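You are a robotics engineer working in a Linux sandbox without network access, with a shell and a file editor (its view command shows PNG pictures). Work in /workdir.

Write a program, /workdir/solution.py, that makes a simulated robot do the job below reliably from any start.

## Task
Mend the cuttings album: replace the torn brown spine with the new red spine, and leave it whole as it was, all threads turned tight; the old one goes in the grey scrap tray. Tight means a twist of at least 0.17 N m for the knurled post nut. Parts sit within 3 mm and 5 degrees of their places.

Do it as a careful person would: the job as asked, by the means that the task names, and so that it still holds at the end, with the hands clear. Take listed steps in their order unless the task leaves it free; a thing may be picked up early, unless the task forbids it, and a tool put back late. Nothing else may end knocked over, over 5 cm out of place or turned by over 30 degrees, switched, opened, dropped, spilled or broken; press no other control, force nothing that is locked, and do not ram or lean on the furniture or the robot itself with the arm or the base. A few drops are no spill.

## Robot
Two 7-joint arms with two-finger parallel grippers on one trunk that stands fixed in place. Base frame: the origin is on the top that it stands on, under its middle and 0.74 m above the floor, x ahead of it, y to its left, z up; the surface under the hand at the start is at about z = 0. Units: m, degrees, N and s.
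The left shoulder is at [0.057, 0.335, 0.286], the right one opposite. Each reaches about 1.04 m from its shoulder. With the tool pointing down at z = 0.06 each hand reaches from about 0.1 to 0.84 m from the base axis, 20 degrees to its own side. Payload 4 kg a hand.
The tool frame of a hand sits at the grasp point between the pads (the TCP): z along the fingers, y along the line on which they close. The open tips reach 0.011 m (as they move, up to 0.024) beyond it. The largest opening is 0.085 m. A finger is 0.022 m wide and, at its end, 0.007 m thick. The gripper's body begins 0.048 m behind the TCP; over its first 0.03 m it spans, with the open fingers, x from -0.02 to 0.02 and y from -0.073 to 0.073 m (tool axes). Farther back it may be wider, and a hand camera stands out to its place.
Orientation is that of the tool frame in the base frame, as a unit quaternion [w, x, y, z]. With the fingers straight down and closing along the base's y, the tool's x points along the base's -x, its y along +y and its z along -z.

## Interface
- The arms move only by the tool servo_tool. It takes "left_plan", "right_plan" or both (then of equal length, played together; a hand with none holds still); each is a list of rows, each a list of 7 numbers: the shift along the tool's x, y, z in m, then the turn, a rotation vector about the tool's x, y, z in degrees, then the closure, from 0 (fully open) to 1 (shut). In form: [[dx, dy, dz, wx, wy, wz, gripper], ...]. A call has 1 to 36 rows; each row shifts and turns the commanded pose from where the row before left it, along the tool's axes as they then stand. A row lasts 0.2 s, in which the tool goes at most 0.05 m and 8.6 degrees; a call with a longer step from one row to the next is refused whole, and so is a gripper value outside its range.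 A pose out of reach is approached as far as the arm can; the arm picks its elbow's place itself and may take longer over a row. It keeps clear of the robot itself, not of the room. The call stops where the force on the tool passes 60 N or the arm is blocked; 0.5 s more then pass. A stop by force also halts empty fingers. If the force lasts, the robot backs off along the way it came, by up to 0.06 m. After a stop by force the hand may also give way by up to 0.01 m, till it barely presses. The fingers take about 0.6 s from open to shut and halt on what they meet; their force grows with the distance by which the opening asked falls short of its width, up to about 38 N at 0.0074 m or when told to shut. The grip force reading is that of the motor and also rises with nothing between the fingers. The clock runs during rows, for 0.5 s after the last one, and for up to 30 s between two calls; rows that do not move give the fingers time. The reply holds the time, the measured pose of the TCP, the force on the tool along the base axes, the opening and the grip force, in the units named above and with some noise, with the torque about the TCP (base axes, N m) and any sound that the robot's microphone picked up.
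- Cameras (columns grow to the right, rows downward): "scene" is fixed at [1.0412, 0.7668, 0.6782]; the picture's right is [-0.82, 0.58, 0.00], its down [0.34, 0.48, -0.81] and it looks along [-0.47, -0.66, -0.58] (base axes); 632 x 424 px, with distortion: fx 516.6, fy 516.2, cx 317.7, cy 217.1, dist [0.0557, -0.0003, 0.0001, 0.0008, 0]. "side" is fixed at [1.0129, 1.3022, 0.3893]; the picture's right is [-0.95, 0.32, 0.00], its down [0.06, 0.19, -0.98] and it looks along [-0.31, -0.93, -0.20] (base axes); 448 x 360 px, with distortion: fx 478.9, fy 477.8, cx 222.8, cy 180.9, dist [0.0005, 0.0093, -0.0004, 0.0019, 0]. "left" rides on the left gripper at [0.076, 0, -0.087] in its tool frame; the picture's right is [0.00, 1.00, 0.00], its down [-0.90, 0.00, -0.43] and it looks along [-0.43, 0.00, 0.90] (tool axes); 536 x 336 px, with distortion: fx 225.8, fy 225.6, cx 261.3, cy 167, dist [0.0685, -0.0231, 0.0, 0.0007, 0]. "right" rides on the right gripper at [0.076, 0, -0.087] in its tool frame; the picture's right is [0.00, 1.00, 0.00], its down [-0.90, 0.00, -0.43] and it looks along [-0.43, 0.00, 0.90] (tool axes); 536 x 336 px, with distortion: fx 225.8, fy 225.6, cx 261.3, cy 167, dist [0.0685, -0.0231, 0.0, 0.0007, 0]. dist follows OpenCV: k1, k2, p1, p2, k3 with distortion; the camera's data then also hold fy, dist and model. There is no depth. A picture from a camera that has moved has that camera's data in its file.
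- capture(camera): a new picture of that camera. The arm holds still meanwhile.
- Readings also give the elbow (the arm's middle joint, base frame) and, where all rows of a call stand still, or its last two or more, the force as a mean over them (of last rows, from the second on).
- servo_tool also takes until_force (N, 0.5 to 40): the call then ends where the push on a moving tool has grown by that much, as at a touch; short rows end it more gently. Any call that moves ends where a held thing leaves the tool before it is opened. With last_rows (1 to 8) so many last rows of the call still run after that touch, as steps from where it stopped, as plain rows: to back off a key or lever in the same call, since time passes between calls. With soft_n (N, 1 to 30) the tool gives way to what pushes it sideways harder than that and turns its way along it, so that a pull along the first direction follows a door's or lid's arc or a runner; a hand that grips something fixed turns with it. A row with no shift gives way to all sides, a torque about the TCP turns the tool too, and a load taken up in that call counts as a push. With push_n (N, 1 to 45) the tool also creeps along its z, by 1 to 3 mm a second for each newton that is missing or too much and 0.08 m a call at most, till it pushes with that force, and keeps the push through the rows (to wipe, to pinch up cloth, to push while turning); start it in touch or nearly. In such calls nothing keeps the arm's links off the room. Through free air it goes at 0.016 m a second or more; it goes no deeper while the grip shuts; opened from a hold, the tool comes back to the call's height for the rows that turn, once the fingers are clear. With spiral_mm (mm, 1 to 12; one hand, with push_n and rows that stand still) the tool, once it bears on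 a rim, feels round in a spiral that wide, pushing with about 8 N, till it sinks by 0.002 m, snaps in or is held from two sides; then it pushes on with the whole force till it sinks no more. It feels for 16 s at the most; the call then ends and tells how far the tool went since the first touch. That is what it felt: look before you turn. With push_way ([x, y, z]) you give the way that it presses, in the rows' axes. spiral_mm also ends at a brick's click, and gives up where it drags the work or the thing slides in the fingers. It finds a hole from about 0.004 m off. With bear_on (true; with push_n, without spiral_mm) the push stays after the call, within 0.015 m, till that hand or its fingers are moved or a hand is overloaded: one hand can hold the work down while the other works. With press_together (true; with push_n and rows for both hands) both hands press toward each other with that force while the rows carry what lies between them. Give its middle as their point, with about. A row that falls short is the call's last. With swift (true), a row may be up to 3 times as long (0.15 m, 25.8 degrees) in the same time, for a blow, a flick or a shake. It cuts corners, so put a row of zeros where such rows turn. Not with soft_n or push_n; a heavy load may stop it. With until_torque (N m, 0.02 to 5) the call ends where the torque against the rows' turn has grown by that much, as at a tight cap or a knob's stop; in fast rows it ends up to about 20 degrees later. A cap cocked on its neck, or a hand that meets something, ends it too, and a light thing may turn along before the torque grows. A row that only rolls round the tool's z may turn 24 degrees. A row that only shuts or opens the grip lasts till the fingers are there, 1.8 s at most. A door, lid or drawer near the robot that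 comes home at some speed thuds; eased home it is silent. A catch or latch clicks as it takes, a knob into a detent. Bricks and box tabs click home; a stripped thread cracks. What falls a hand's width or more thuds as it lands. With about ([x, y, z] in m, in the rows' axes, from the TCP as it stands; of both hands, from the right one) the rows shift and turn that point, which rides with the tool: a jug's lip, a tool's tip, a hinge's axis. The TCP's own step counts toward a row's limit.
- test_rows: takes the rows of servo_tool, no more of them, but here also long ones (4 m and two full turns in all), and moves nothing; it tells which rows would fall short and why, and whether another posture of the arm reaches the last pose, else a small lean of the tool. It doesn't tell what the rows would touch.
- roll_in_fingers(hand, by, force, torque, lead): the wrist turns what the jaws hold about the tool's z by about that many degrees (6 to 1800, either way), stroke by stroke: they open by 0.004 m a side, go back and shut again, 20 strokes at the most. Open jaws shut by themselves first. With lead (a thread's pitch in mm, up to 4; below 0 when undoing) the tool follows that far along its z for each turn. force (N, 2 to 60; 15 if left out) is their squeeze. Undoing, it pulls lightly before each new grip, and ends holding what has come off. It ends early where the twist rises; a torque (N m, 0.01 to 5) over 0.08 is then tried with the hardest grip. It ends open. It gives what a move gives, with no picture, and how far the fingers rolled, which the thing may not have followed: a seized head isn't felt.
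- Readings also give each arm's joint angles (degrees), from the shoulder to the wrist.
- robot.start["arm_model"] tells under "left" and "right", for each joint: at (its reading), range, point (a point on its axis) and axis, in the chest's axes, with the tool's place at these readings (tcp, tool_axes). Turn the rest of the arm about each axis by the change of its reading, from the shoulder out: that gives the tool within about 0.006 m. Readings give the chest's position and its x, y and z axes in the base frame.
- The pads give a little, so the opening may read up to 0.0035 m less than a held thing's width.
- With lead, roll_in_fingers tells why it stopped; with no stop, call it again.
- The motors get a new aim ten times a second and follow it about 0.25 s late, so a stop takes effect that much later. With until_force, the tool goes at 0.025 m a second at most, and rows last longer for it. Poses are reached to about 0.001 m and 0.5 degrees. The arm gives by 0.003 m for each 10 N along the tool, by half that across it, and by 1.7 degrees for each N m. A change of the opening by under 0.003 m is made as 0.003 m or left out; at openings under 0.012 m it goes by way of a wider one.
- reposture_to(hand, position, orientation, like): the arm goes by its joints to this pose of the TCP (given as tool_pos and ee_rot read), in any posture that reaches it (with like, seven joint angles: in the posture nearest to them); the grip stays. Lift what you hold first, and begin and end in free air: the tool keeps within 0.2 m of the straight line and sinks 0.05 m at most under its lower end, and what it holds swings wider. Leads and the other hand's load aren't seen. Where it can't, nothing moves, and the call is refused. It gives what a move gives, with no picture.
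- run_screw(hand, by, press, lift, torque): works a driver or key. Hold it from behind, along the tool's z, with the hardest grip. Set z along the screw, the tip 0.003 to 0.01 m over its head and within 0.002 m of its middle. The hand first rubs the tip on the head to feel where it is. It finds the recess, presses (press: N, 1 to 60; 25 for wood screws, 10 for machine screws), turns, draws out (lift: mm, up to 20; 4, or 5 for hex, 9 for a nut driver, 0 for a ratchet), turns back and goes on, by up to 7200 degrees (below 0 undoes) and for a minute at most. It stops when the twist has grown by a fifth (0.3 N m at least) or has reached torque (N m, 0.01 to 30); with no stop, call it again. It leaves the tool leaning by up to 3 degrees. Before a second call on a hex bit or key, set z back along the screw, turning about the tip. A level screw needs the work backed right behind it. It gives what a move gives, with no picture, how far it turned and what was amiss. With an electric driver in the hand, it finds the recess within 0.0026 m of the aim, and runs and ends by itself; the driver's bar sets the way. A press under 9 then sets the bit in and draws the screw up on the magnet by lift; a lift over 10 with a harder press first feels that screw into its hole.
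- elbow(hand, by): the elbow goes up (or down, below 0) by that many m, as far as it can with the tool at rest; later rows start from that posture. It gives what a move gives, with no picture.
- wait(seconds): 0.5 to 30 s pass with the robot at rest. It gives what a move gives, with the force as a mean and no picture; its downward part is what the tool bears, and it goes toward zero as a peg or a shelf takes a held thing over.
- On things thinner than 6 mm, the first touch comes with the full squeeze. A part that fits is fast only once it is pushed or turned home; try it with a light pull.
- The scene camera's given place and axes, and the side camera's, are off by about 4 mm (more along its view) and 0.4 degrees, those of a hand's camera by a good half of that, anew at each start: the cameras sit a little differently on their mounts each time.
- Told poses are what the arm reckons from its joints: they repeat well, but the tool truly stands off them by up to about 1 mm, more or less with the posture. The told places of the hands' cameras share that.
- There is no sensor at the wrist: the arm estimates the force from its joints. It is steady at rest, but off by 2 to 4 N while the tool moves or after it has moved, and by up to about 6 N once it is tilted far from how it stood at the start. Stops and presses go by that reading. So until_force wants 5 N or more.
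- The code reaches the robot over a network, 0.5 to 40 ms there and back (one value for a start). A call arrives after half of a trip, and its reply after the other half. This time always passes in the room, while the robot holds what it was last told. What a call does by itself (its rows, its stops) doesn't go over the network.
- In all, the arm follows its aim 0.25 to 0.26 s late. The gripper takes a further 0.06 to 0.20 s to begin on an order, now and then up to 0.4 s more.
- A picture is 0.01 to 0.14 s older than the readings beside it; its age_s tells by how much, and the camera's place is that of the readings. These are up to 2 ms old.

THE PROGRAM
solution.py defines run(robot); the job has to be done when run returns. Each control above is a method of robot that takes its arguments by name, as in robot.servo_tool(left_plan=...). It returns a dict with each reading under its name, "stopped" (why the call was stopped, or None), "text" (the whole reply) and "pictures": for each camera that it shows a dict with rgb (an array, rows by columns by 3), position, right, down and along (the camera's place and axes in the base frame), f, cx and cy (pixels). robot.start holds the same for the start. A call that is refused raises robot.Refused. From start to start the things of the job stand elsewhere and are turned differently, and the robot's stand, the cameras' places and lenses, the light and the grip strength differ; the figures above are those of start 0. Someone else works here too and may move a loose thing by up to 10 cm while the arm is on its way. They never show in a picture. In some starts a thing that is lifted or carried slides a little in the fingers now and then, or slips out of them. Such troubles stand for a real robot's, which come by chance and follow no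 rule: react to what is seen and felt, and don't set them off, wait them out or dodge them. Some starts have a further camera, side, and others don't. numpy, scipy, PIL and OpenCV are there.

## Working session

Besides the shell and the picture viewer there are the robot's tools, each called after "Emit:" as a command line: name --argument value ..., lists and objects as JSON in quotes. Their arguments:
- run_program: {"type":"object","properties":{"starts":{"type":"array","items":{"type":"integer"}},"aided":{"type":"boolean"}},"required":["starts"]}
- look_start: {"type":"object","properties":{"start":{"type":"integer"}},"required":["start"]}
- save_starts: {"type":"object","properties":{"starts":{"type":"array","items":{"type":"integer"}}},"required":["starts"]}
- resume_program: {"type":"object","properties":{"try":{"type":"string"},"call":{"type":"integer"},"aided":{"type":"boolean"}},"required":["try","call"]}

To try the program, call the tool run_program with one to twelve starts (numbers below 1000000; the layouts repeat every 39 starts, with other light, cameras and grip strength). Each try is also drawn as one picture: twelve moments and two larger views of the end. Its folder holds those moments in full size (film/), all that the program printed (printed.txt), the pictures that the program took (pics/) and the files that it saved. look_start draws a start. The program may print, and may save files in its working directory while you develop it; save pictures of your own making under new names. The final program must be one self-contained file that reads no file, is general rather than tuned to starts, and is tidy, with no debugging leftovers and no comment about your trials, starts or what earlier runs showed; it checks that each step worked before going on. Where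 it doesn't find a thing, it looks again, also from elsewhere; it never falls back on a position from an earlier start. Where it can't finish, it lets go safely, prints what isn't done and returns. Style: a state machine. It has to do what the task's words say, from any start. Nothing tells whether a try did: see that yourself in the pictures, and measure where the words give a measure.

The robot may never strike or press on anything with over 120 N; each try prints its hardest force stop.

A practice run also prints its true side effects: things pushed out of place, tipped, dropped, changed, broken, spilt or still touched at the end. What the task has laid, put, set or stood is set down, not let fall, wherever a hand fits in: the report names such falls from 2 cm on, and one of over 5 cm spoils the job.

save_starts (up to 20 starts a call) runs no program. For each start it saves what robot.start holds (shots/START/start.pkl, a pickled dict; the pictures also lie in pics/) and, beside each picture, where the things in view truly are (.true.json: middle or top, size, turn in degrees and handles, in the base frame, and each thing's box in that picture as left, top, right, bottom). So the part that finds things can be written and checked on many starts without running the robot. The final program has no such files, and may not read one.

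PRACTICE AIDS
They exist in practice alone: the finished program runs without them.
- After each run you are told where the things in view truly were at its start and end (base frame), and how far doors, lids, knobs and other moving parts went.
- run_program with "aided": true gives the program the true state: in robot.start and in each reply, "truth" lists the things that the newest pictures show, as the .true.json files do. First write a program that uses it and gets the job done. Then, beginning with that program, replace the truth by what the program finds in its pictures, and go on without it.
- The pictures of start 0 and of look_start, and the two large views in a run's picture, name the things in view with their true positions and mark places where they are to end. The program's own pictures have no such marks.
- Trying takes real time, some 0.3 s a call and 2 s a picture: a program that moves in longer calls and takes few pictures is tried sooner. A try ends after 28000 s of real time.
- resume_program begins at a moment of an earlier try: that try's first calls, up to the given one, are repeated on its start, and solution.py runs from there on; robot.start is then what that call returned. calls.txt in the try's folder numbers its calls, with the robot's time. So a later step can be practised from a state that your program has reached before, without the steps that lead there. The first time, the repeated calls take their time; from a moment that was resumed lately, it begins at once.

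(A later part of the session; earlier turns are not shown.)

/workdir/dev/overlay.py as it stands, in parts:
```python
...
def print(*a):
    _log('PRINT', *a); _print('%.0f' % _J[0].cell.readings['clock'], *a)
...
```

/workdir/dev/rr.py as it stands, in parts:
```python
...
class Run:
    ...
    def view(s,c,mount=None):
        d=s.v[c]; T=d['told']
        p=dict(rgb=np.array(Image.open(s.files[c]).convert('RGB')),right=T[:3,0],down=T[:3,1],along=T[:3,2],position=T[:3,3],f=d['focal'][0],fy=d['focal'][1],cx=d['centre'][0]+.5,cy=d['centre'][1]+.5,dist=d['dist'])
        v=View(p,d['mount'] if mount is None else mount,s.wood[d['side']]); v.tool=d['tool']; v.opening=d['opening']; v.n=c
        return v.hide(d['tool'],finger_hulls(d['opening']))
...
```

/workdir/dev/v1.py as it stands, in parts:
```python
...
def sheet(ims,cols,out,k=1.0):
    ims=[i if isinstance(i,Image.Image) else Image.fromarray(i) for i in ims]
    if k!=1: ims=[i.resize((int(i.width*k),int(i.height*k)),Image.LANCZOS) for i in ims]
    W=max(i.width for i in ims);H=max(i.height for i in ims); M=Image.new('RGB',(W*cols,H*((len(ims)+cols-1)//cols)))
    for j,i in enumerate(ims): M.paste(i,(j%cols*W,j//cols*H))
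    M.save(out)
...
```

```bash
cd /workdir; cat > tmp/t2.py <<'E'
exec(open('/workdir/dev/rr.py').read())
R=Run('052_start2062')
cs=[c for c in R.v if 449<=c<=535]; print(cs)
sheet([R.view(c).rgb.astype(np.uint8) for c in cs[:12]],3,'tmp/t2.png')
R=Run('052_start2051')
cs=[c for c in R.v if 419<=c<=505]; print(cs)
sheet([R.view(c).rgb.astype(np.uint8) for c in cs[:15]],3,'tmp/t3.png')
E
python tmp/t2.py; sed -n '/^47[0-9] /,/^492 /p' runs/052_start2051/moves.txt | cut -c1-230
```

```text
[453, 459, 464, 469, 474, 480, 485, 490, 495, 501, 502, 507, 511, 516, 521, 526, 530, 535]
[419, 428, 433, 438, 443, 448, 453, 460, 465, 469, 473, 478, 492, 497, 502]
470 975.6 servo r n11 | 741.2 -74.3 57.0 y83.3 p-5.9 r0.3 | e -1.6 -1.0 -14.6 y0.2 p-0.1 r-0.4 | J [  20   73   12   25  -17   80 -111] el [ 0.44 -0.19  0.41] F [0.3, 1.1, 2.1] w37.2 ["right joints allow a turn about the tool's z 
471 977.1 servo r n4 | 739.6 -73.3 94.4 y83.4 p-5.6 r-0.2 | e -0.2 0.7 0.6 y0.1 p-0.2 r0.3 | J [  21   71   12   23  -17   84 -112] el [ 0.43 -0.2   0.42] F [0.3, 1.0, -0.1] w37.2 ["right joints allow a turn about the tool's z of:
472 978.2 servo r n3 | 729.5 -171.1 95.4 y83.7 p-0.2 r0.0 | e -0.1 -0.3 -0.4 y-0.2 p-0.4 r-0.1 | J [  17   64   14   37  -13   79 -105] el [ 0.42 -0.22  0.46] F [-0.8, 2.4, 0.2] w37.2 ["right joints allow a turn about the tool's z
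474 981.1 servo r n11 | 729.4 -170.8 57.0 y83.7 p1.0 r-0.3 | e 1.0 -0.4 -14.7 y-0.2 p0.3 r0.0 | J [  18   67   15   40  -13   75 -105] el [ 0.43 -0.22  0.45] F [0.2, 1.6, 1.6] w37.2 ["right joints allow a turn about the tool's z o
475 982.4 servo r n4 | 729.0 -171.2 95.0 y83.1 p0.2 r-0.2 | e 0.1 0.2 -0.0 y0.4 p-0.1 r0.1 | J [  17   64   14   38  -13   79 -105] el [ 0.42 -0.22  0.47] F [-1.1, 0.7, 0.0] w37.2 ["right joints allow a turn about the tool's z of:
476 984.2 servo r n2 | 736.3 -112.9 96.0 y83.5 p-5.3 r-0.3 | e -0.1 -0.5 -1.0 y-0.0 p-0.0 r0.0 | J [  18   67   12   32  -16   80 -108] el [ 0.43 -0.21  0.45] F [0.2, 0.8, 0.4] w37.2 ["right joints allow a turn about the tool's z 
477 985.6 servo r n1 | 734.5 -112.6 92.7 y83.5 p-5.3 r-0.3 | e 0.2 1.3 2.3 y-0.0 p-0.0 r0.0 | J [  19   67   12   33  -16   79 -108] el [ 0.43 -0.21  0.45] F [0.6, 0.4, 0.3] w37.2 ["right joints allow a turn about the tool's z of:
479 986.8 servo r n1 | 735.4 -112.7 93.4 y83.5 p-5.3 r-0.3 | e -0.1 -0.9 -0.7 y0.0 p0.0 r0.0 | J [  19   67   12   33  -16   79 -108] el [ 0.43 -0.21  0.45] F [0.5, 0.4, -0.1] w0.0 ["right joints allow a turn about the tool's z of
480 987.7 servo r n1 | 738.9 -111.1 95.0 y83.4 p0.3 r-0.0 | e -0.7 0.2 0.0 y0.1 p0.3 r0.0 | J [  20   72   15   21  -14   88 -112] el [ 0.44 -0.2   0.42] F [-0.4, 0.6, 1.0] w0.0 ["right joints allow a turn about the tool's z of: [
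481 988.4 servo r n1 | 738.3 -112.5 95.0 y83.4 p-0.4 r0.1 | e 0.8 0.7 0.0 y0.1 p-0.4 r-0.1 | J [  20   71   14   23  -14   87 -111] el [ 0.44 -0.2   0.42] F [-0.1, 1.6, 0.7] w0.0 ["right joints allow a turn about the tool's z of: 
482 989.3 servo r n1 | 739.7 -112.0 94.6 y83.8 p0.2 r0.1 | e 0.1 -0.7 0.4 y-0.4 p0.2 r-0.1 | J [  20   72   15   20  -14   88 -111] el [ 0.44 -0.2   0.41] F [-0.7, 1.3, 1.4] w0.0 ["right joints allow a turn about the tool's z of: 
483 990.0 servo r n1 | 738.5 -111.6 94.9 y83.4 p-0.1 r-0.2 | e -0.1 0.6 0.1 y0.1 p-0.1 r0.2 | J [  20   71   15   23  -14   86 -111] el [ 0.44 -0.2   0.42] F [0.1, 2.1, 1.4] w0.0 ["right joints allow a turn about the tool's z of: 
484 990.8 servo r n1 | 740.2 -111.5 95.3 y83.5 p-0.2 r0.0 | e -0.4 -1.1 -0.3 y-0.1 p-0.2 r-0.0 | J [  20   72   15   21  -14   88 -111] el [ 0.44 -0.2   0.42] F [-0.9, 1.5, 1.1] w0.0 ["right joints allow a turn about the tool's z 
485 997.9 servo r n33 | 739.5 -111.8 29.7 y83.5 p-0.2 r0.0 | e -0.1 -0.4 -4.1 y-0.1 p-0.2 r-0.0 | J [  20   74   14   27  -14   79 -110] el [ 0.44 -0.19  0.4 ] F [-0.1, 2.6, 2.8] w0.0 ["right joints allow a turn about the tool's z
486 999.4 servo r n2 | 739.0 -111.9 29.7 y83.5 p0.2 r0.2 | e 0.1 0.1 -4.1 y-0.1 p0.2 r-0.2 | J [  21   75   14   26  -14   80 -111] el [ 0.44 -0.19  0.4 ] F [-0.4, 2.9, 2.1] w0.0 ["right joints allow a turn about the tool's z of: 
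487 1001.6 servo r n7 | 760.1 -114.0 26.5 y83.5 p0.1 r-0.1 | e -0.3 -1.2 3.2 y0.0 p-0.1 r0.2 | J [  18   84   15    5  -14   91 -113] el [ 0.46 -0.21  0.33] F [-1.1, 3.6, 3.6] w0.0 ["right joints allow a turn about the tool's z of
488 1004.1 servo r n7 | 756.0 -114.5 82.3 y83.5 p0.1 r-0.3 | e 0.9 4.0 12.7 y0.0 p0.1 r0.2 | J [  18   81   26    2  -25   98 -113] el [ 0.46 -0.21  0.35] F [-0.3, 0.6, -0.9] w0.0 ['right hand out of reach, approached as far as th
489 1005.2 servo r n1 | 756.6 -115.0 81.9 y83.5 p0.1 r-0.3 | e 0.4 -0.7 0.4 y0.0 p0.0 r0.0 | J [  18   81   26    1  -25   98 -113] el [ 0.46 -0.21  0.35] F [0.0, 0.8, -0.8] w40.0 ["right joints allow a turn about the tool's z of:
490 1006.4 servo r n3 | 735.8 -112.6 96.0 y83.5 p-5.5 r-0.3 | e -0.3 -0.0 -1.0 y-0.0 p-0.3 r0.1 | J [  21   67   23   33  -27   81 -104] el [ 0.42 -0.2   0.45] F [0.8, 1.9, 0.5] w40.0 ["right joints allow a turn about the tool's z
491 1007.9 servo r n1 | 753.5 -135.5 95.8 y83.5 p-5.3 r-0.3 | e -0.4 -0.1 0.2 y-0.0 p0.1 r0.0 | J [  18   70   23   25  -27   85 -104] el [ 0.44 -0.21  0.43] F [0.3, 1.4, 0.7] w40.0 ["right joints allow a turn about the tool's z o
493 1009.3 servo r n3 | 735.0 -140.3 200.4 y83.5 p-5.3 r-0.3 | e 0.1 -0.5 -0.4 y0.0 p0.0 r0.0 | J [  17   64   23   20  -26   96 -106] el [ 0.42 -0.22  0.47] F [-0.1, 1.3, -0.8] w40.0 ["right joints allow a turn about the tool's z
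494 1010.8 servo r n5 | 718.0 -138.5 199.8 y118.0 p-3.6 r-0.2 | e -0.5 0.4 0.5 y0.1 p-0.4 r0.1 | J [ 18  63  20  21 -21  98 -73] el [ 0.42 -0.22  0.47] F [0.6, 0.6, 0.4] w40.0 ["right joints allow a turn about the tool's z of: [10
495 1013.0 servo r n5 | 715.2 -135.0 200.1 y145.7 p-1.5 r0.2 | e 0.0 -0.2 0.0 y0.1 p0.1 r-0.3 | J [ 19  64  18  20 -17  98 -47] el [ 0.42 -0.21  0.47] F [0.5, 0.7, -0.1] w40.0 ["right joints allow a turn about the tool's z of: [13
496 1014.4 servo r n4 | 718.5 -129.4 199.6 y173.7 p0.3 r-0.0 | e -0.3 0.2 0.4 y-0.2 p0.3 r0.0 | J [ 20  62  16  23 -14  95 -20] el [ 0.41 -0.21  0.48] F [-0.8, 0.9, -0.1] w40.0 ["right joints allow a turn about the tool's z of: [1
498 1015.9 servo r n5 | 715.2 -119.5 200.2 y138.6 p-0.0 r-0.1 | e 0.6 0.6 -0.6 y0.4 p-0.3 r0.1 | J [ 21  63  19  21 -17  97 -56] el [ 0.41 -0.2   0.48] F [-0.4, 2.2, 0.1] w40.0 ["right joints allow a turn about the tool's z of: [1
499 1017.3 servo r n4 | 712.6 -109.8 199.5 y111.4 p0.1 r0.1 | e -0.2 -0.2 0.1 y-0.2 p-0.0 r-0.1 | J [ 22  64  21  20 -19  98 -83] el [ 0.41 -0.19  0.47] F [0.0, 0.7, -0.3] w40.0 ["right joints allow a turn about the tool's z of: [
500 1018.6 servo r n4 | 709.7 -101.1 200.0 y83.4 p0.2 r-0.1 | e -0.3 0.1 -0.4 y0.1 p0.2 r0.1 | J [  23   64   24   21  -21   97 -112] el [ 0.41 -0.19  0.47] F [0.3, 0.6, -0.5] w40.0 ["right joints allow a turn about the tool's z o
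501 1019.6 servo r n2 | 725.2 -96.8 138.6 y83.5 p-0.1 r0.1 | e 0.9 0.1 1.4 y-0.1 p-0.1 r-0.1 | J [  23   68   23   21  -21   92 -111] el [ 0.42 -0.18  0.44] F [-0.8, 1.4, 0.2] w40.0 ["right joints allow a turn about the tool's z o
503 1025.9 servo r n6 | 655.5 -120.8 331.0 y83.4 p-0.1 r-0.1 | e -0.2 0.5 -1.0 y0.2 p-0.0 r0.2 | J [  24   52   26   21  -22  108 -111] el [ 0.37 -0.2   0.54] F [0.2, 1.1, -1.0] w40.0 ["right joints allow a turn about the tool's z
504 1027.4 servo r n5 | 659.8 -130.1 330.3 y118.3 p-0.1 r0.1 | e 0.1 -0.9 0.3 y-0.3 p-0.0 r-0.1 | J [ 22  53  22  19 -18 109 -76] el [ 0.37 -0.21  0.54] F [-0.3, 1.5, 1.1] w40.0 ["right joints allow a turn about the tool's z of: [
505 1028.8 servo r n4 | 661.7 -138.0 330.3 y145.6 p-0.3 r-0.2 | e -0.0 -0.1 0.0 y0.2 p-0.3 r0.1 | J [ 21  52  19  20 -16 108 -48] el [ 0.37 -0.22  0.54] F [-1.8, 2.1, 0.4] w40.0 ["right joints allow a turn about the tool's z of: [
506 1030.1 servo r n4 | 664.2 -145.7 330.5 y173.6 p0.0 r0.0 | e -0.2 -0.1 -0.5 y-0.1 p0.0 r0.0 | J [ 20  52  15  20 -13 108 -20] el [ 0.38 -0.22  0.54] F [0.4, -0.2, 0.3] w40.0 ["right joints allow a turn about the tool's z of: [1
508 1031.7 servo r n5 | 660.6 -136.2 330.0 y138.8 p0.1 r-0.0 | e -0.1 0.4 0.5 y0.1 p0.1 r0.0 | J [ 21  52  19  22 -15 108 -55] el [ 0.37 -0.22  0.55] F [0.0, 1.7, 0.7] w40.0 ["right joints allow a turn about the tool's z of: [120.
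509 1033.0 servo r n4 | 658.1 -128.0 329.6 y111.3 p0.3 r0.2 | e -0.3 0.1 0.9 y-0.2 p0.3 r-0.2 | J [ 22  52  22  20 -18 109 -83] el [ 0.37 -0.21  0.54] F [-0.5, 0.9, 0.6] w40.0 ["right joints allow a turn about the tool's z of: [90
510 1034.3 servo r n4 | 655.9 -120.1 331.8 y83.4 p-0.3 r-0.4 | e -0.3 -0.1 -1.3 y0.1 p-0.3 r0.4 | J [  24   51   24   22  -20  108 -111] el [ 0.36 -0.2   0.55] F [-0.9, 0.9, 0.1] w40.0 ["right joints allow a turn about the tool's 
511 1035.0 servo r n1 | 655.2 -120.9 328.7 y83.4 p0.2 r-0.0 | e 0.7 0.7 1.3 y0.1 p0.2 r0.0 | J [  24   52   24   22  -20  108 -111] el [ 0.37 -0.2   0.54] F [-0.8, 1.4, 1.2] w40.0 ["right joints allow a turn about the tool's z of:
513 1038.9 servo r n12 | 301.7 -280.5 332.6 y75.7 p0.2 r0.5 | e 0.1 -1.8 -2.6 y-0.0 p0.2 r-0.5 | J [  43  -10   26  110    4   80 -122] el [ 0.01 -0.38  0.7 ] F [-0.7, 2.5, 0.3] w40.0 ["right joints allow a turn about the tool's z
514 1039.7 servo r n1 | 299.6 -279.9 330.1 y75.7 p-0.2 r0.1 | e 0.0 0.4 -0.1 y-0.0 p-0.2 r-0.1 | J [  43  -11   26  111    4   79 -123] el [ 0.01 -0.39  0.7 ] F [0.0, 2.1, 0.9] w40.0 ["right joints allow a turn about the tool's z 
518 1042.9 servo r n8 | 362.8 -36.1 329.8 y108.4 p-0.1 r-0.2 | e 1.0 0.6 0.3 y-0.1 p0.1 r0.3 | J [  56   15   17   85   -4   80 -111] el [ 0.13 -0.24  0.69] F [0.7, 1.4, 1.7] w40.0 ["right joints allow a turn about the tool's z of
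519 1044.2 servo r n4 | 376.3 17.0 329.6 y135.0 p0.1 r0.1 | e -0.2 0.1 0.4 y0.2 p0.2 r-0.2 | J [ 55  22  11  75  -4  84 -89] el [ 0.16 -0.2   0.68] F [-0.4, 0.7, 0.3] w40.0 ["right joints allow a turn about the tool's z of: [130.0
520 1045.7 servo r n4 | 389.6 70.2 330.7 y162.3 p-0.2 r0.0 | e -0.7 -0.0 -0.6 y-0.3 p-0.2 r-0.0 | J [ 53  29   5  63  -3  88 -66] el [ 0.19 -0.17  0.65] F [-1.3, 0.5, 0.8] w40.0 ["right joints allow a turn about the tool's z of: [
522 1047.8 servo r n4 | 387.7 74.9 330.7 y-167.8 p-0.1 r-0.1 | e 0.1 -0.6 -0.0 y0.0 p0.0 r0.1 | J [ 50  30  -2  63   1  88 -39] el [ 0.2  -0.17  0.65] F [-0.4, 1.1, 0.0] w40.0 ["right joints allow a turn about the tool's z of: [15
523 1049.3 servo r n5 | 385.6 78.4 330.0 y-137.9 p-0.2 r-0.1 | e -0.1 -0.1 0.7 y0.0 p-0.1 r0.1 | J [ 47  30  -8  62   4  88 -12] el [ 0.21 -0.18  0.65] F [-0.2, 1.1, -0.1] w40.0 ["right joints allow a turn about the tool's z of: [
524 1050.8 servo r n5 | 383.8 82.5 331.1 y-108.0 p0.1 r0.3 | e -0.1 -0.0 -0.4 y-0.0 p0.1 r-0.3 | J [ 44  31 -15  62   8  88  15] el [ 0.22 -0.18  0.65] F [0.2, 1.0, -0.7] w40.0 ["right joints allow a turn about the tool's z of: [2
525 1051.5 servo r n1 | 383.9 82.3 329.6 y-108.1 p-0.1 r-0.4 | e -0.2 0.1 0.4 y0.1 p-0.1 r0.4 | J [ 44  31 -15  61   7  89  15] el [ 0.22 -0.18  0.65] F [-0.2, 1.2, -0.4] w40.0 ["right joints allow a turn about the tool's z of: [2
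527 1057.5 servo r n4 | 317.8 204.7 329.1 y-109.8 p0.2 r0.5 | e 0.5 -0.1 0.5 y-0.2 p0.2 r-0.5 | J [ 60  43 -14  41  10  97   2] el [ 0.21 -0.09  0.6 ] F [-0.5, 2.1, -0.2] w40.0 ["right joints allow a turn about the tool's z of: [1
528 1059.0 servo r n4 | 316.7 204.1 199.7 y-110.3 p0.1 r-0.1 | e -0.4 -1.0 0.3 y0.2 p0.1 r0.1 | J [ 58  44 -14  61  10  75   0] el [ 0.22 -0.09  0.59] F [0.0, 1.9, 0.7] w40.0 ["right joints allow a turn about the tool's z of: [200
530 1060.3 servo r n4 | 318.9 199.3 200.2 y-140.0 p0.0 r-0.1 | e -0.5 0.3 -0.5 y-0.2 p-0.0 r0.0 | J [ 60  43  -7  62   5  74 -27] el [ 0.21 -0.08  0.59] F [-0.6, 0.5, -0.4] w40.0 ["right joints allow a turn about the tool's z of: 
531 1061.8 servo r n5 | 322.0 195.9 200.8 y-170.2 p-0.2 r-0.0 | e 0.7 -0.2 -1.1 y0.1 p-0.3 r-0.0 | J [ 63  43   0  63   0  74 -53] el [ 0.19 -0.08  0.59] F [0.4, 1.4, 0.5] w40.0 ["right joints allow a turn about the tool's z of: [
532 1063.3 servo r n5 | 323.0 191.3 198.9 y159.9 p-0.2 r0.0 | e -0.6 0.3 0.8 y0.1 p-0.2 r-0.0 | J [ 66  42   7  64  -5  74 -80] el [ 0.18 -0.07  0.6 ] F [-0.2, 1.7, 0.0] w40.0 ["right joints allow a turn about the tool's z of: [11
533 1064.2 servo r n2 | 323.7 192.4 140.4 y160.0 p0.4 r-0.2 | e -0.4 -1.0 -0.4 y-0.0 p0.4 r0.2 | J [ 67  45   7  70  -5  65 -80] el [ 0.18 -0.06  0.58] F [-0.2, 1.3, -0.5] w40.0 ["right joints allow a turn about the tool's z of: [
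535 1070.6 servo r n5 | 325.2 191.1 329.4 y160.0 p0.4 r-0.2 | e 1.9 0.7 0.6 y0.0 p0.0 r0.0 | J [ 66  40   8  44  -4  96 -81] el [ 0.17 -0.08  0.61] F [-1.3, 1.5, -0.2] w40.0 ["right joints allow a turn about the tool's z of: [100.
536 1073.2 servo r n10 | 313.3 -139.9 330.4 y162.1 p-0.2 r0.1 | e -0.1 0.2 -0.4 y-0.1 p-0.2 r-0.1 | J [ 48   1  12 101   0  78 -54] el [ 0.07 -0.33  0.71] F [0.3, 2.9, 0.7] w40.0 ["right joints allow a turn about the tool's z of: 
538 1074.7 servo r n5 | 310.9 -134.4 330.1 y-163.2 p-0.2 r0.3 | e 0.2 -0.6 0.3 y-0.1 p-0.0 r-0.2 | J [ 47   1  10 101   0  78 -21] el [ 0.07 -0.32  0.71] F [0.4, 1.5, -0.1] w40.0 ["right joints allow a turn about the tool's z of: 
539 1076.0 servo r n4 | 309.1 -130.9 330.8 y-136.0 p0.2 r0.1 | e 0.2 -0.0 -0.4 y0.3 p0.3 r-0.0 | J [ 47   1   8 101   0  78   6] el [ 0.07 -0.33  0.71] F [0.3, 0.7, 0.1] w40.0 ["right joints allow a turn about the tool's z of: [18
540 1077.4 servo r n4 | 307.3 -127.1 330.2 y-107.6 p0.0 r-0.3 | e 0.1 0.3 0.2 y-0.4 p0.0 r0.3 | J [ 46   2   7 101   0  78  34] el [ 0.07 -0.32  0.71] F [-1.2, 2.1, 0.6] w40.0 ["right joints allow a turn about the tool's z of: [21
541 1078.1 servo r n1 | 307.2 -127.0 330.2 y-108.2 p-0.2 r0.1 | e 0.2 0.1 -0.2 y0.2 p-0.2 r-0.1 | J [ 46   2   7 101   0  78  33] el [ 0.07 -0.32  0.71] F [-1.2, 1.6, 0.2] w40.0 ["right joints allow a turn about the tool's z of: [
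543 1084.4 servo r n5 | 299.0 -281.2 329.6 y-136.4 p0.2 r-0.3 | e -1.6 0.2 0.6 y0.3 p0.2 r0.3 | J [ 39 -10  23 111   4  79  26] el [ 0.01 -0.38  0.7 ] F [0.6, 2.7, 0.7] w40.0 ["right joints allow a turn about the tool's z of: [210
544 1085.2 servo r n1 | 300.9 -279.2 329.8 y-136.0 p0.2 r-0.2 | e 1.2 0.0 0.2 y-0.1 p0.2 r0.2 | J [ 39 -10  23 111   4  79  26] el [ 0.01 -0.38  0.7 ] F [-0.2, 2.0, 0.9] w40.0 ["right joints allow a turn about the tool's z of: [21
545 1086.9 servo l n6 | 313.2 309.2 330.9 y-69.9 p0.1 r0.2 | e -0.1 -0.5 -0.2 y0.2 p-0.2 r-0.0 | J [  25   -8   17  109    3   78 -119] el [0.01 0.36 0.7 ] F [1.7, 0.6, 0.7] w58.0 ["left joints allow a turn about the tool's z of: 
546 1088.7 servo l n6 | 266.9 118.8 330.6 y-106.8 p0.3 r-0.0 | e 0.1 0.7 0.1 y-0.3 p0.0 r0.2 | J [  41   -1   -4  104    0   78 -119] el [0.06 0.34 0.71] F [2.0, 0.6, 0.0] w58.0 ["left joints allow a turn about the tool's z of: [2
547 1090.3 servo l n5 | 258.9 86.2 330.7 y-143.4 p-0.0 r0.1 | e 0.2 0.1 -0.1 y0.3 p-0.3 r-0.1 | J [ 43   1  -8 101   0  78 -87] el [0.07 0.33 0.71] F [0.2, 1.3, -0.8] w58.0 ["left joints allow a turn about the tool's z of: [260.0,
548 1091.8 servo l n5 | 250.6 53.5 330.4 y-179.1 p0.5 r-0.5 | e 0.2 0.1 0.2 y-0.2 p0.3 r0.4 | J [ 45   4 -12  98   2  78 -58] el [0.09 0.31 0.7 ] F [0.9, 1.2, 0.2] w58.0 ["left joints allow a turn about the tool's z of: [230.0, -1
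549 1093.5 servo l n6 | 242.2 20.9 330.9 y144.6 p0.1 r-0.0 | e 0.1 -0.0 -0.2 y-0.1 p-0.0 r0.0 | J [ 50   7 -11  94   2  78 -26] el [0.1  0.29 0.7 ] F [0.1, 4.3, -0.3] w58.0 ["left joints allow a turn about the tool's z of: [200.0,
550 1095.0 servo l n5 | 233.6 -11.2 331.0 y107.8 p0.2 r0.1 | e -0.6 0.1 -0.3 y0.4 p0.2 r-0.1 | J [ 49  11 -16  90   3  79   6] el [0.12 0.27 0.7 ] F [1.3, 0.3, 0.0] w58.0 ["left joints allow a turn about the tool's z of: [230.0, -
< truncated lines 68-354 >
...w a turn about the tool's z of: [
932 1630.3 servo r n4 | 553.0 -171.5 330.2 y96.3 p0.2 r-0.3 | e 0.1 0.3 -0.2 y-0.3 p0.2 r0.3 | J [ 33  30  27  65 -13  88 -92] el [ 0.24 -0.22  0.65] F [0.0, 2.0, 0.5] w40.0 ["right joints allow a turn about the tool's z of: [110.
934 1631.9 servo r n5 | 557.5 -167.7 330.4 y130.7 p-0.0 r-0.1 | e 1.0 -0.4 -0.2 y0.1 p-0.2 r-0.1 | J [ 28  30  19  63 -10  88 -60] el [ 0.25 -0.24  0.65] F [-0.7, 1.3, -0.3] w40.0 ["right joints allow a turn about the tool's z of:
935 1633.2 servo r n4 | 558.8 -163.9 330.0 y158.4 p-0.1 r0.0 | e -0.5 0.3 0.2 y-0.0 p-0.2 r-0.1 | J [ 25  30  13  62  -7  89 -35] el [ 0.25 -0.25  0.65] F [-1.1, 1.9, 0.7] w40.0 ["right joints allow a turn about the tool's z of: [
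936 1634.5 servo r n4 | 561.9 -160.1 330.1 y-174.0 p0.3 r-0.1 | e -0.2 -0.3 0.1 y0.0 p0.3 r0.1 | J [ 22  30   7  61  -4  88 -10] el [ 0.26 -0.25  0.65] F [-0.1, 2.2, -0.2] w40.0 ["right joints allow a turn about the tool's z of: [
938 1639.7 servo r n5 | 625.4 -178.3 330.1 y-140.6 p-0.0 r-0.3 | e -0.3 -0.0 -0.0 y-0.1 p-0.2 r0.2 | J [15 40  0 43  0 96 25] el [ 0.33 -0.26  0.61] F [-1.3, 1.9, 0.2] w40.0 ["right joints allow a turn about the tool's z of: [220.
939 1641.0 servo r n4 | 677.2 -193.0 329.7 y-114.0 p-0.0 r0.3 | e -0.2 0.7 0.4 y-0.0 p-0.0 r-0.3 | J [ 12  52  -3  20   3 108  53] el [ 0.39 -0.27  0.54] F [-1.9, 1.5, 0.7] w40.0 ["right joints allow a turn about the tool's z of: 
941 1642.6 servo r n5 | 678.1 -197.1 330.2 y-148.9 p-0.1 r0.1 | e 0.4 -0.5 -0.4 y0.3 p-0.1 r0.1 | J [ 12  52   0  20   0 108  19] el [ 0.39 -0.26  0.54] F [-0.6, 1.0, -0.3] w40.0 ["right joints allow a turn about the tool's z of: 
942 1643.9 servo r n4 | 678.7 -201.3 329.9 y-176.3 p-0.0 r0.2 | e 0.1 -0.2 0.0 y0.0 p0.0 r-0.2 | J [ 12  52   3  20  -3 108  -7] el [ 0.39 -0.26  0.54] F [-0.8, 2.1, 0.9] w40.0 ["right joints allow a turn about the tool's z of: [1
943 1645.2 servo r n4 | 679.3 -205.8 329.4 y156.1 p-0.0 r-0.1 | e 0.1 0.5 0.6 y-0.1 p-0.0 r0.1 | J [ 12  52   6  21  -5 107 -34] el [ 0.39 -0.27  0.55] F [0.2, 1.5, 1.3] w40.0 ["right joints allow a turn about the tool's z of: [14
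945 1650.8 servo r n5 | 599.6 -261.0 329.9 y123.0 p0.2 r-0.1 | e -0.2 0.6 0.1 y-0.0 p0.2 r0.1 | J [ 13  33  12  57  -7  90 -60] el [ 0.29 -0.28  0.64] F [1.3, 1.5, 0.8] w40.0 ["right joints allow a turn about the tool's z of: [130
947 1652.3 servo r n5 | 601.4 -255.4 330.1 y157.6 p0.1 r-0.2 | e 0.3 -0.4 -0.2 y0.0 p-0.1 r0.2 | J [ 10  33   5  56  -3  90 -28] el [ 0.29 -0.3   0.64] F [-0.3, 0.2, 0.1] w40.0 ["right joints allow a turn about the tool's z of: [1
948 1653.6 servo r n4 | 602.3 -251.3 329.7 y-174.3 p0.0 r-0.2 | e 0.2 0.0 0.3 y-0.4 p-0.1 r0.2 | J [ 7 34 -1 56  0 91 -3] el [ 0.29 -0.3   0.64] F [-1.0, 1.9, -0.1] w40.0 ["right joints allow a turn about the tool's z of: [190.0, 
949 1654.9 servo r n4 | 603.1 -247.1 330.2 y-147.1 p0.1 r0.1 | e -0.1 0.0 -0.2 y0.1 p0.1 r-0.1 | J [ 5 34 -7 55  4 91 22] el [ 0.3  -0.31  0.64] F [-0.7, 0.7, 0.1] w40.0 ["right joints allow a turn about the tool's z of: [220.0, -
951 1659.5 servo r n1 | 603.1 -247.3 329.8 y-147.3 p-0.1 r0.2 | e -0.1 0.2 0.4 y0.1 p-0.1 r-0.1 | J [ 5 34 -7 55  4 91 22] el [ 0.3  -0.31  0.63] F [-0.8, 0.7, 0.3] w40.0 ["right joints allow a turn about the tool's z of: [220.0, 
952 1661.3 servo r n6 | 610.3 -97.2 330.1 y173.1 p-0.3 r0.0 | e 0.1 -1.0 -0.3 y0.1 p-0.3 r-0.0 | J [ 23  43   1  38  -1  99 -29] el [ 0.33 -0.22  0.59] F [0.1, 0.8, -0.2] w40.0 ["right joints allow a turn about the tool's z of: [1
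953 1662.6 servo r n4 | 610.7 -98.1 200.2 y173.1 p-0.0 r-0.2 | e 0.6 -0.2 -0.2 y0.1 p-0.0 r0.2 | J [ 23  44   1  60  -1  76 -29] el [ 0.33 -0.22  0.59] F [-0.8, 1.3, 1.0] w40.0 ["right joints allow a turn about the tool's z of: [1
955 1664.2 servo r n5 | 605.7 -102.3 200.1 y138.3 p0.3 r-0.1 | e 0.2 0.9 0.1 y0.2 p0.3 r-0.0 | J [ 27  43   9  63  -6  74 -60] el [ 0.32 -0.21  0.59] F [-0.3, 1.9, 0.7] w40.0 ["right joints allow a turn about the tool's z of: [130
956 1665.7 servo r n4 | 602.8 -103.8 200.0 y111.3 p-0.1 r-0.1 | e -0.3 -0.4 0.2 y-0.5 p-0.1 r0.0 | J [ 30  43  15  64 -11  75 -84] el [ 0.31 -0.19  0.59] F [0.1, 1.0, 0.6] w40.0 ["right joints allow a turn about the tool's z of: [
957 1667.0 servo r n4 | 599.0 -106.2 200.6 y83.2 p0.2 r0.1 | e -0.7 0.1 -0.4 y0.0 p0.2 r-0.1 | J [  33   43   22   65  -15   75 -110] el [ 0.3  -0.18  0.59] F [-0.2, 2.5, -0.2] w40.0 ["right joints allow a turn about the tool's z 
958 1668.0 servo r n2 | 599.6 -107.3 139.7 y83.1 p-0.1 r-0.1 | e 0.3 -0.7 0.3 y0.1 p-0.1 r0.1 | J [  34   46   22   71  -18   66 -107] el [ 0.32 -0.17  0.58] F [-0.3, 1.2, 0.7] w40.0 ["right joints allow a turn about the tool's z 
960 1673.3 servo r n5 | 599.3 -108.1 331.5 y83.0 p-0.1 r-0.2 | e 0.8 0.2 -1.5 y0.1 p-0.0 r0.2 | J [  31   40   24   45  -15   97 -111] el [ 0.3  -0.19  0.6 ] F [-0.5, 1.9, -1.5] w40.0 ["right joints allow a turn about the tool's z
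961 1675.0 servo r n5 | 603.5 -104.6 329.4 y117.6 p-0.3 r0.0 | e 0.3 0.1 1.5 y0.1 p-0.2 r-0.2 | J [ 28  41  17  43 -11  97 -79] el [ 0.31 -0.2   0.6 ] F [-1.8, 1.7, 0.3] w40.0 ["right joints allow a turn about the tool's z of: [10
962 1676.3 servo r n4 | 606.6 -100.6 330.3 y145.7 p0.1 r-0.0 | e -0.5 -0.4 0.2 y-0.3 p0.1 r-0.0 | J [ 27  42  12  41  -8  98 -53] el [ 0.31 -0.21  0.6 ] F [-0.9, 1.1, -0.4] w40.0 ["right joints allow a turn about the tool's z of: 
963 1677.6 servo r n4 | 610.7 -98.4 331.0 y173.1 p-0.0 r-0.1 | e 0.6 0.1 -1.0 y0.1 p-0.0 r0.1 | J [ 25  43   6  39  -4  98 -28] el [ 0.32 -0.22  0.59] F [-1.1, 1.1, 0.4] w40.0 ["right joints allow a turn about the tool's z of: [16
964 1678.3 servo r n1 | 609.2 -98.1 330.0 y173.0 p0.1 r-0.1 | e -0.9 0.0 0.0 y0.2 p0.1 r0.1 | J [ 25  42   6  40  -4  98 -28] el [ 0.32 -0.21  0.6 ] F [-0.5, 0.7, 0.8] w40.0 ["right joints allow a turn about the tool's z of: [160.
966 1679.7 servo r n4 | 606.2 -100.5 329.3 y143.2 p-0.0 r0.4 | e -0.0 -0.7 0.7 y-0.1 p-0.1 r-0.4 | J [ 27  42  12  41  -8  98 -56] el [ 0.31 -0.21  0.6 ] F [-0.2, 2.3, -0.3] w40.0 ["right joints allow a turn about the tool's z of:
967 1681.2 servo r n5 | 602.9 -103.9 330.2 y113.1 p-0.3 r-0.4 | e 0.1 -0.5 -0.2 y0.0 p-0.3 r0.3 | J [ 29  41  17  44 -12  96 -84] el [ 0.3 -0.2  0.6] F [0.3, 2.0, 0.2] w40.0 ["right joints allow a turn about the tool's z of: [100.
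968 1682.7 servo r n5 | 598.6 -107.6 329.3 y83.1 p0.3 r0.2 | e 0.7 0.3 0.7 y0.1 p0.3 r-0.2 | J [  31   41   23   45  -15   97 -112] el [ 0.3  -0.19  0.6 ] F [-0.9, 0.8, 0.4] w40.0 ["right joints allow a turn about the tool's z of:
969 1683.4 servo r n1 | 599.1 -106.9 331.1 y83.7 p-0.2 r-0.2 | e -0.1 -0.1 -1.1 y-0.5 p-0.2 r0.2 | J [  31   40   23   45  -15   96 -111] el [ 0.3  -0.19  0.6 ] F [-1.3, 0.9, 0.1] w40.0 ["right joints allow a turn about the tool's
971 1686.1 servo r n10 | 299.0 -278.9 330.7 y72.8 p0.1 r-0.1 | e -0.8 1.3 0.4 y0.3 p0.1 r0.1 | J [  43  -11   25  111    5   79 -126] el [ 0.01 -0.38  0.7 ] F [-0.4, 2.0, -0.4] w40.0 ["right joints allow a turn about the tool's z 
972 1686.9 servo r n1 | 299.8 -279.4 330.9 y72.8 p0.1 r0.1 | e -0.5 0.4 -0.9 y0.3 p0.1 r-0.1 | J [  42  -10   25  111    4   79 -126] el [ 0.01 -0.38  0.7 ] F [-0.7, 2.0, -0.1] w40.0 ["right joints allow a turn about the tool's z 
976 1689.2 servo r n4 | 390.3 -226.7 331.4 y78.3 p0.0 r0.2 | e 0.6 0.5 -0.5 y-0.1 p-0.1 r-0.1 | J [  41    5   27   97   -2   78 -116] el [ 0.09 -0.31  0.7 ] F [0.3, 1.4, 0.3] w40.0 ["right joints allow a turn about the tool's z o
977 1690.7 servo r n5 | 466.8 -181.7 329.7 y114.8 p0.1 r0.2 | e -0.2 -0.5 1.5 y-0.1 p0.1 r-0.1 | J [ 36  17  22  82  -6  82 -79] el [ 0.17 -0.26  0.69] F [-1.3, 0.8, -0.6] w40.0 ["right joints allow a turn about the tool's z of: [
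978 1692.2 servo r n5 | 542.3 -137.4 332.9 y151.0 p-0.0 r-0.1 | e -0.3 -0.1 -1.9 y-0.1 p-0.0 r0.2 | J [ 29  29  14  63  -7  88 -46] el [ 0.24 -0.23  0.65] F [-1.2, 1.3, -0.1] w40.0 ["right joints allow a turn about the tool's z of
979 1694.4 servo r n4 | 603.6 -101.9 331.1 y180.0 p0.2 r0.0 | e 0.2 -0.0 -0.2 y-0.0 p0.2 r0.0 | J [ 25  41   8  42  -5  97 -20] el [ 0.31 -0.22  0.6 ] F [-0.9, 1.8, -0.1] w40.0 ["right joints allow a turn about the tool's z of: [1
980 1695.1 servo r n1 | 603.6 -101.8 329.6 y180.0 p0.2 r0.0 | e 0.2 -0.1 0.4 y-0.0 p0.2 r0.0 | J [ 25  41   8  43  -5  96 -20] el [ 0.31 -0.22  0.6 ] F [-0.7, 2.0, 0.8] w40.0 ["right joints allow a turn about the tool's z of: [170
982 1696.7 servo r n5 | 615.6 -113.5 329.2 y-145.6 p-0.3 r0.0 | e 0.4 0.4 0.6 y0.2 p-0.4 r-0.0 | J [22 43  1 39 -1 98 14] el [ 0.33 -0.23  0.59] F [-2.0, 2.2, 0.7] w40.0 ["right joints allow a turn about the tool's z of: [200.0, -
983 1698.0 servo r n4 | 624.5 -122.4 330.8 y-117.5 p0.3 r0.0 | e 0.4 0.1 -0.9 y-0.2 p0.2 r-0.0 | J [19 44 -4 37  3 99 41] el [ 0.34 -0.24  0.59] F [-2.0, 1.8, -0.5] w40.0 ["right joints allow a turn about the tool's z of: [230.0, 
984 1699.3 servo r n4 | 632.8 -132.7 328.9 y-90.0 p0.2 r-0.1 | e -0.8 -0.6 1.1 y0.0 p0.2 r0.1 | J [ 16  45  -9  35   6 100  69] el [ 0.35 -0.25  0.58] F [-1.3, 2.3, 1.5] w40.0 ["right joints allow a turn about the tool's z of: [26
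985 1700.0 servo r n1 | 633.9 -131.2 330.2 y-90.1 p0.2 r-0.1 | e 0.7 0.5 -0.2 y0.1 p0.2 r0.1 | J [ 16  46  -9  34   6 101  68] el [ 0.35 -0.25  0.58] F [-0.9, 1.3, 1.3] w40.0 ["right joints allow a turn about the tool's z of: [260
987 1705.6 servo r n5 | 616.3 -139.3 330.4 y-126.5 p-0.1 r0.2 | e -0.3 -0.8 -0.2 y0.2 p-0.3 r-0.3 | J [19 41  0 42  0 96 34] el [ 0.32 -0.25  0.6 ] F [0.4, 2.4, -0.7] w40.0 ["right joints allow a turn about the tool's z of: [230.0
988 1707.2 servo r n5 | 600.6 -148.9 330.7 y-162.9 p0.1 r0.0 | e 0.0 1.0 -0.5 y0.3 p-0.0 r-0.1 | J [21 37  6 49 -4 94  1] el [ 0.3  -0.24  0.62] F [1.0, 2.7, -0.9] w40.0 ["right joints allow a turn about the tool's z of: [190.0, -
989 1708.7 servo r n5 | 583.2 -156.2 329.4 y161.5 p0.2 r-0.3 | e -0.3 -0.0 0.8 y-0.3 p0.1 r0.2 | J [ 25  34  13  56  -8  91 -32] el [ 0.28 -0.24  0.63] F [0.2, 1.8, 0.1] w40.0 ["right joints allow a turn about the tool's z of: [16
990 1710.5 servo r n6 | 566.9 -164.0 330.7 y124.7 p0.2 r0.3 | e -0.5 -0.6 -0.5 y0.3 p0.1 r-0.3 | J [ 29  32  21  60 -11  90 -66] el [ 0.26 -0.23  0.64] F [-0.4, 2.7, 0.4] w40.0 ["right joints allow a turn about the tool's z of: [1
991 1711.8 servo r n4 | 552.9 -172.1 330.4 y96.0 p-0.3 r-0.2 | e 0.6 0.4 -0.2 y-0.0 p-0.3 r0.2 | J [ 32  30  27  65 -13  88 -92] el [ 0.24 -0.22  0.65] F [1.7, 2.0, -0.4] w40.0 ["right joints allow a turn about the tool's z of: [1
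993 1713.3 servo r n5 | 557.0 -167.7 329.9 y130.9 p-0.2 r0.2 | e 0.4 -0.3 0.5 y-0.2 p0.0 r-0.3 | J [ 28  30  19  63 -10  89 -60] el [ 0.25 -0.23  0.65] F [-1.7, 2.3, 0.8] w40.0 ["right joints allow a turn about the tool's z of: [1
994 1714.7 servo r n4 | 559.6 -163.6 330.2 y158.3 p-0.1 r-0.1 | e 0.1 -0.5 0.2 y-0.0 p-0.0 r0.0 | J [ 25  30  13  62  -7  89 -35] el [ 0.26 -0.25  0.65] F [-1.1, 1.6, 1.6] w40.0 ["right joints allow a turn about the tool's z of: [
995 1716.0 servo r n4 | 562.4 -160.5 331.1 y-174.0 p-0.1 r-0.0 | e 0.2 0.1 -0.7 y0.0 p-0.1 r0.0 | J [23 31  9 60 -5 89 -9] el [ 0.26 -0.25  0.65] F [-0.2, 2.3, -0.1] w40.0 ["right joints allow a turn about the tool's z of: [190.0,
996 1716.7 servo r n1 | 561.6 -160.1 330.1 y-174.0 p-0.1 r0.1 | e -0.5 -0.4 -0.1 y0.0 p-0.1 r-0.1 | J [23 31  9 61 -5 89 -9] el [ 0.26 -0.25  0.65] F [0.0, 2.0, 0.0] w40.0 ["right joints allow a turn about the tool's z of: [190.0,
998 1721.7 servo r n5 | 625.6 -178.0 330.2 y-140.4 p0.2 r0.2 | e 0.1 -0.0 -0.1 y-0.3 p0.2 r-0.1 | J [16 40  2 44 -1 96 25] el [ 0.32 -0.26  0.61] F [-2.4, 2.7, 1.6] w40.0 ["right joints allow a turn about the tool's z of: [220.0, 
999 1723.0 servo r n4 | 676.4 -192.7 329.7 y-114.1 p0.2 r-0.0 | e -0.3 -0.1 0.4 y0.1 p0.2 r0.0 | J [ 12  52  -2  21   1 107  53] el [ 0.39 -0.27  0.54] F [-1.6, 1.1, -0.1] w40.0 ["right joints allow a turn about the tool's z of: [
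1001 1724.6 servo r n5 | 677.5 -196.8 329.4 y-149.0 p0.0 r0.0 | e 0.3 -0.7 0.4 y0.4 p-0.1 r-0.0 | J [ 12  52   2  21  -2 107  19] el [ 0.38 -0.26  0.55] F [-0.3, 0.9, -0.8] w40.0 ["right joints allow a turn about the tool's z of: 
1002 1725.9 servo r n4 | 678.1 -202.4 331.0 y-176.3 p0.1 r0.1 | e -0.4 1.0 -1.1 y-0.0 p0.1 r-0.1 | J [ 12  52   5  21  -4 108  -7] el [ 0.38 -0.26  0.55] F [-0.7, 1.4, -0.1] w40.0 ["right joints allow a turn about the tool's z of:
1003 1727.2 servo r n4 | 679.5 -204.8 329.7 y156.0 p0.1 r-0.0 | e -0.1 -0.5 0.3 y0.0 p0.1 r0.0 | J [ 13  52   8  21  -6 108 -34] el [ 0.39 -0.26  0.54] F [-0.8, 0.7, -1.1] w40.0 ["right joints allow a turn about the tool's z of: [
1005 1732.8 servo r n6 | 579.9 -257.0 329.0 y114.2 p-0.1 r-0.1 | e 0.5 0.4 1.0 y-0.2 p-0.1 r0.1 | J [ 16  30  16  63  -8  88 -68] el [ 0.27 -0.28  0.65] F [0.9, 1.8, 0.2] w40.0 ["right joints allow a turn about the tool's z of: [1
1006 1733.5 servo r n1 | 580.9 -256.3 330.7 y113.9 p0.0 r-0.2 | e 0.3 -0.8 -0.7 y0.1 p0.0 r0.2 | J [ 16  30  16  62  -8  88 -68] el [ 0.27 -0.28  0.65] F [-0.6, 1.7, 0.3] w40.0 ["right joints allow a turn about the tool's z of: [1
1008 1735.0 servo r n5 | 582.8 -251.7 330.4 y148.9 p-0.2 r0.1 | e 0.5 0.2 0.3 y-0.3 p-0.2 r-0.2 | J [ 13  31   8  61  -4  89 -36] el [ 0.27 -0.29  0.65] F [-0.1, 0.7, 0.9] w40.0 ["right joints allow a turn about the tool's z of: [
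1009 1736.4 servo r n4 | 583.1 -247.1 331.5 y176.2 p-0.2 r-0.1 | e -0.7 -0.1 -0.8 y0.1 p-0.2 r0.1 | J [ 10  31   2  60  -1  89 -12] el [ 0.27 -0.3   0.65] F [-1.6, 0.7, 0.4] w40.0 ["right joints allow a turn about the tool's z of:
1010 1737.7 servo r n4 | 585.2 -242.3 330.7 y-156.3 p0.0 r0.4 | e 0.4 -0.7 0.0 y0.3 p0.0 r-0.4 | J [ 8 31 -4 60  2 89 13] el [ 0.28 -0.31  0.65] F [-1.4, 1.1, -0.8] w40.0 ["right joints allow a turn about the tool's z of: [210.0, 
1011 1738.4 servo r n1 | 585.5 -244.2 329.7 y-155.9 p-0.1 r-0.1 | e -0.1 1.1 0.3 y-0.1 p-0.1 r0.1 | J [ 7 32 -4 60  2 89 14] el [ 0.28 -0.31  0.65] F [-0.8, 3.1, -0.3] w40.0 ["right joints allow a turn about the tool's z of: [210.
1013 1742.8 servo r n1 | 585.4 -244.1 329.7 y-155.9 p-0.1 r-0.1 | e -0.1 -0.1 0.0 y0.0 p0.0 r0.0 | J [ 7 32 -4 60  2 89 14] el [ 0.28 -0.31  0.65] F [-0.9, 3.2, -0.3] w40.0 ["right joints allow a turn about the tool's z of: [210.0
1014 1743.6 servo l n1 | 360.1 500.7 330.1 y-30.6 p-0.1 r-0.2 | e 0.3 0.7 -0.1 y0.1 p-0.1 r0.2 | J [  28    8   67   98   -8   79 -109] el [0.12 0.31 0.7 ] F [3.1, 1.5, -0.2] w58.0 ["left joints allow a turn about the tool's z of:
1015 1746.0 servo r n9 | 298.8 -279.9 328.4 y-153.4 p0.5 r-0.0 | e -1.0 -0.6 1.6 y0.1 p0.5 r0.0 | J [  4  -9  -6 110  -1  78  17] el [-0.   -0.34  0.7 ] F [-1.1, 1.5, 0.4] w40.0 ["right joints allow a turn about the tool's z of: [
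1016 1746.8 servo r n1 | 300.9 -279.7 330.6 y-153.4 p-0.0 r0.1 | e 0.9 0.1 -0.6 y0.1 p-0.0 r-0.1 | J [  5  -8  -6 110  -1  79  16] el [-0.   -0.34  0.7 ] F [-2.1, 1.6, 0.1] w40.0 ["right joints allow a turn about the tool's z of: 
```

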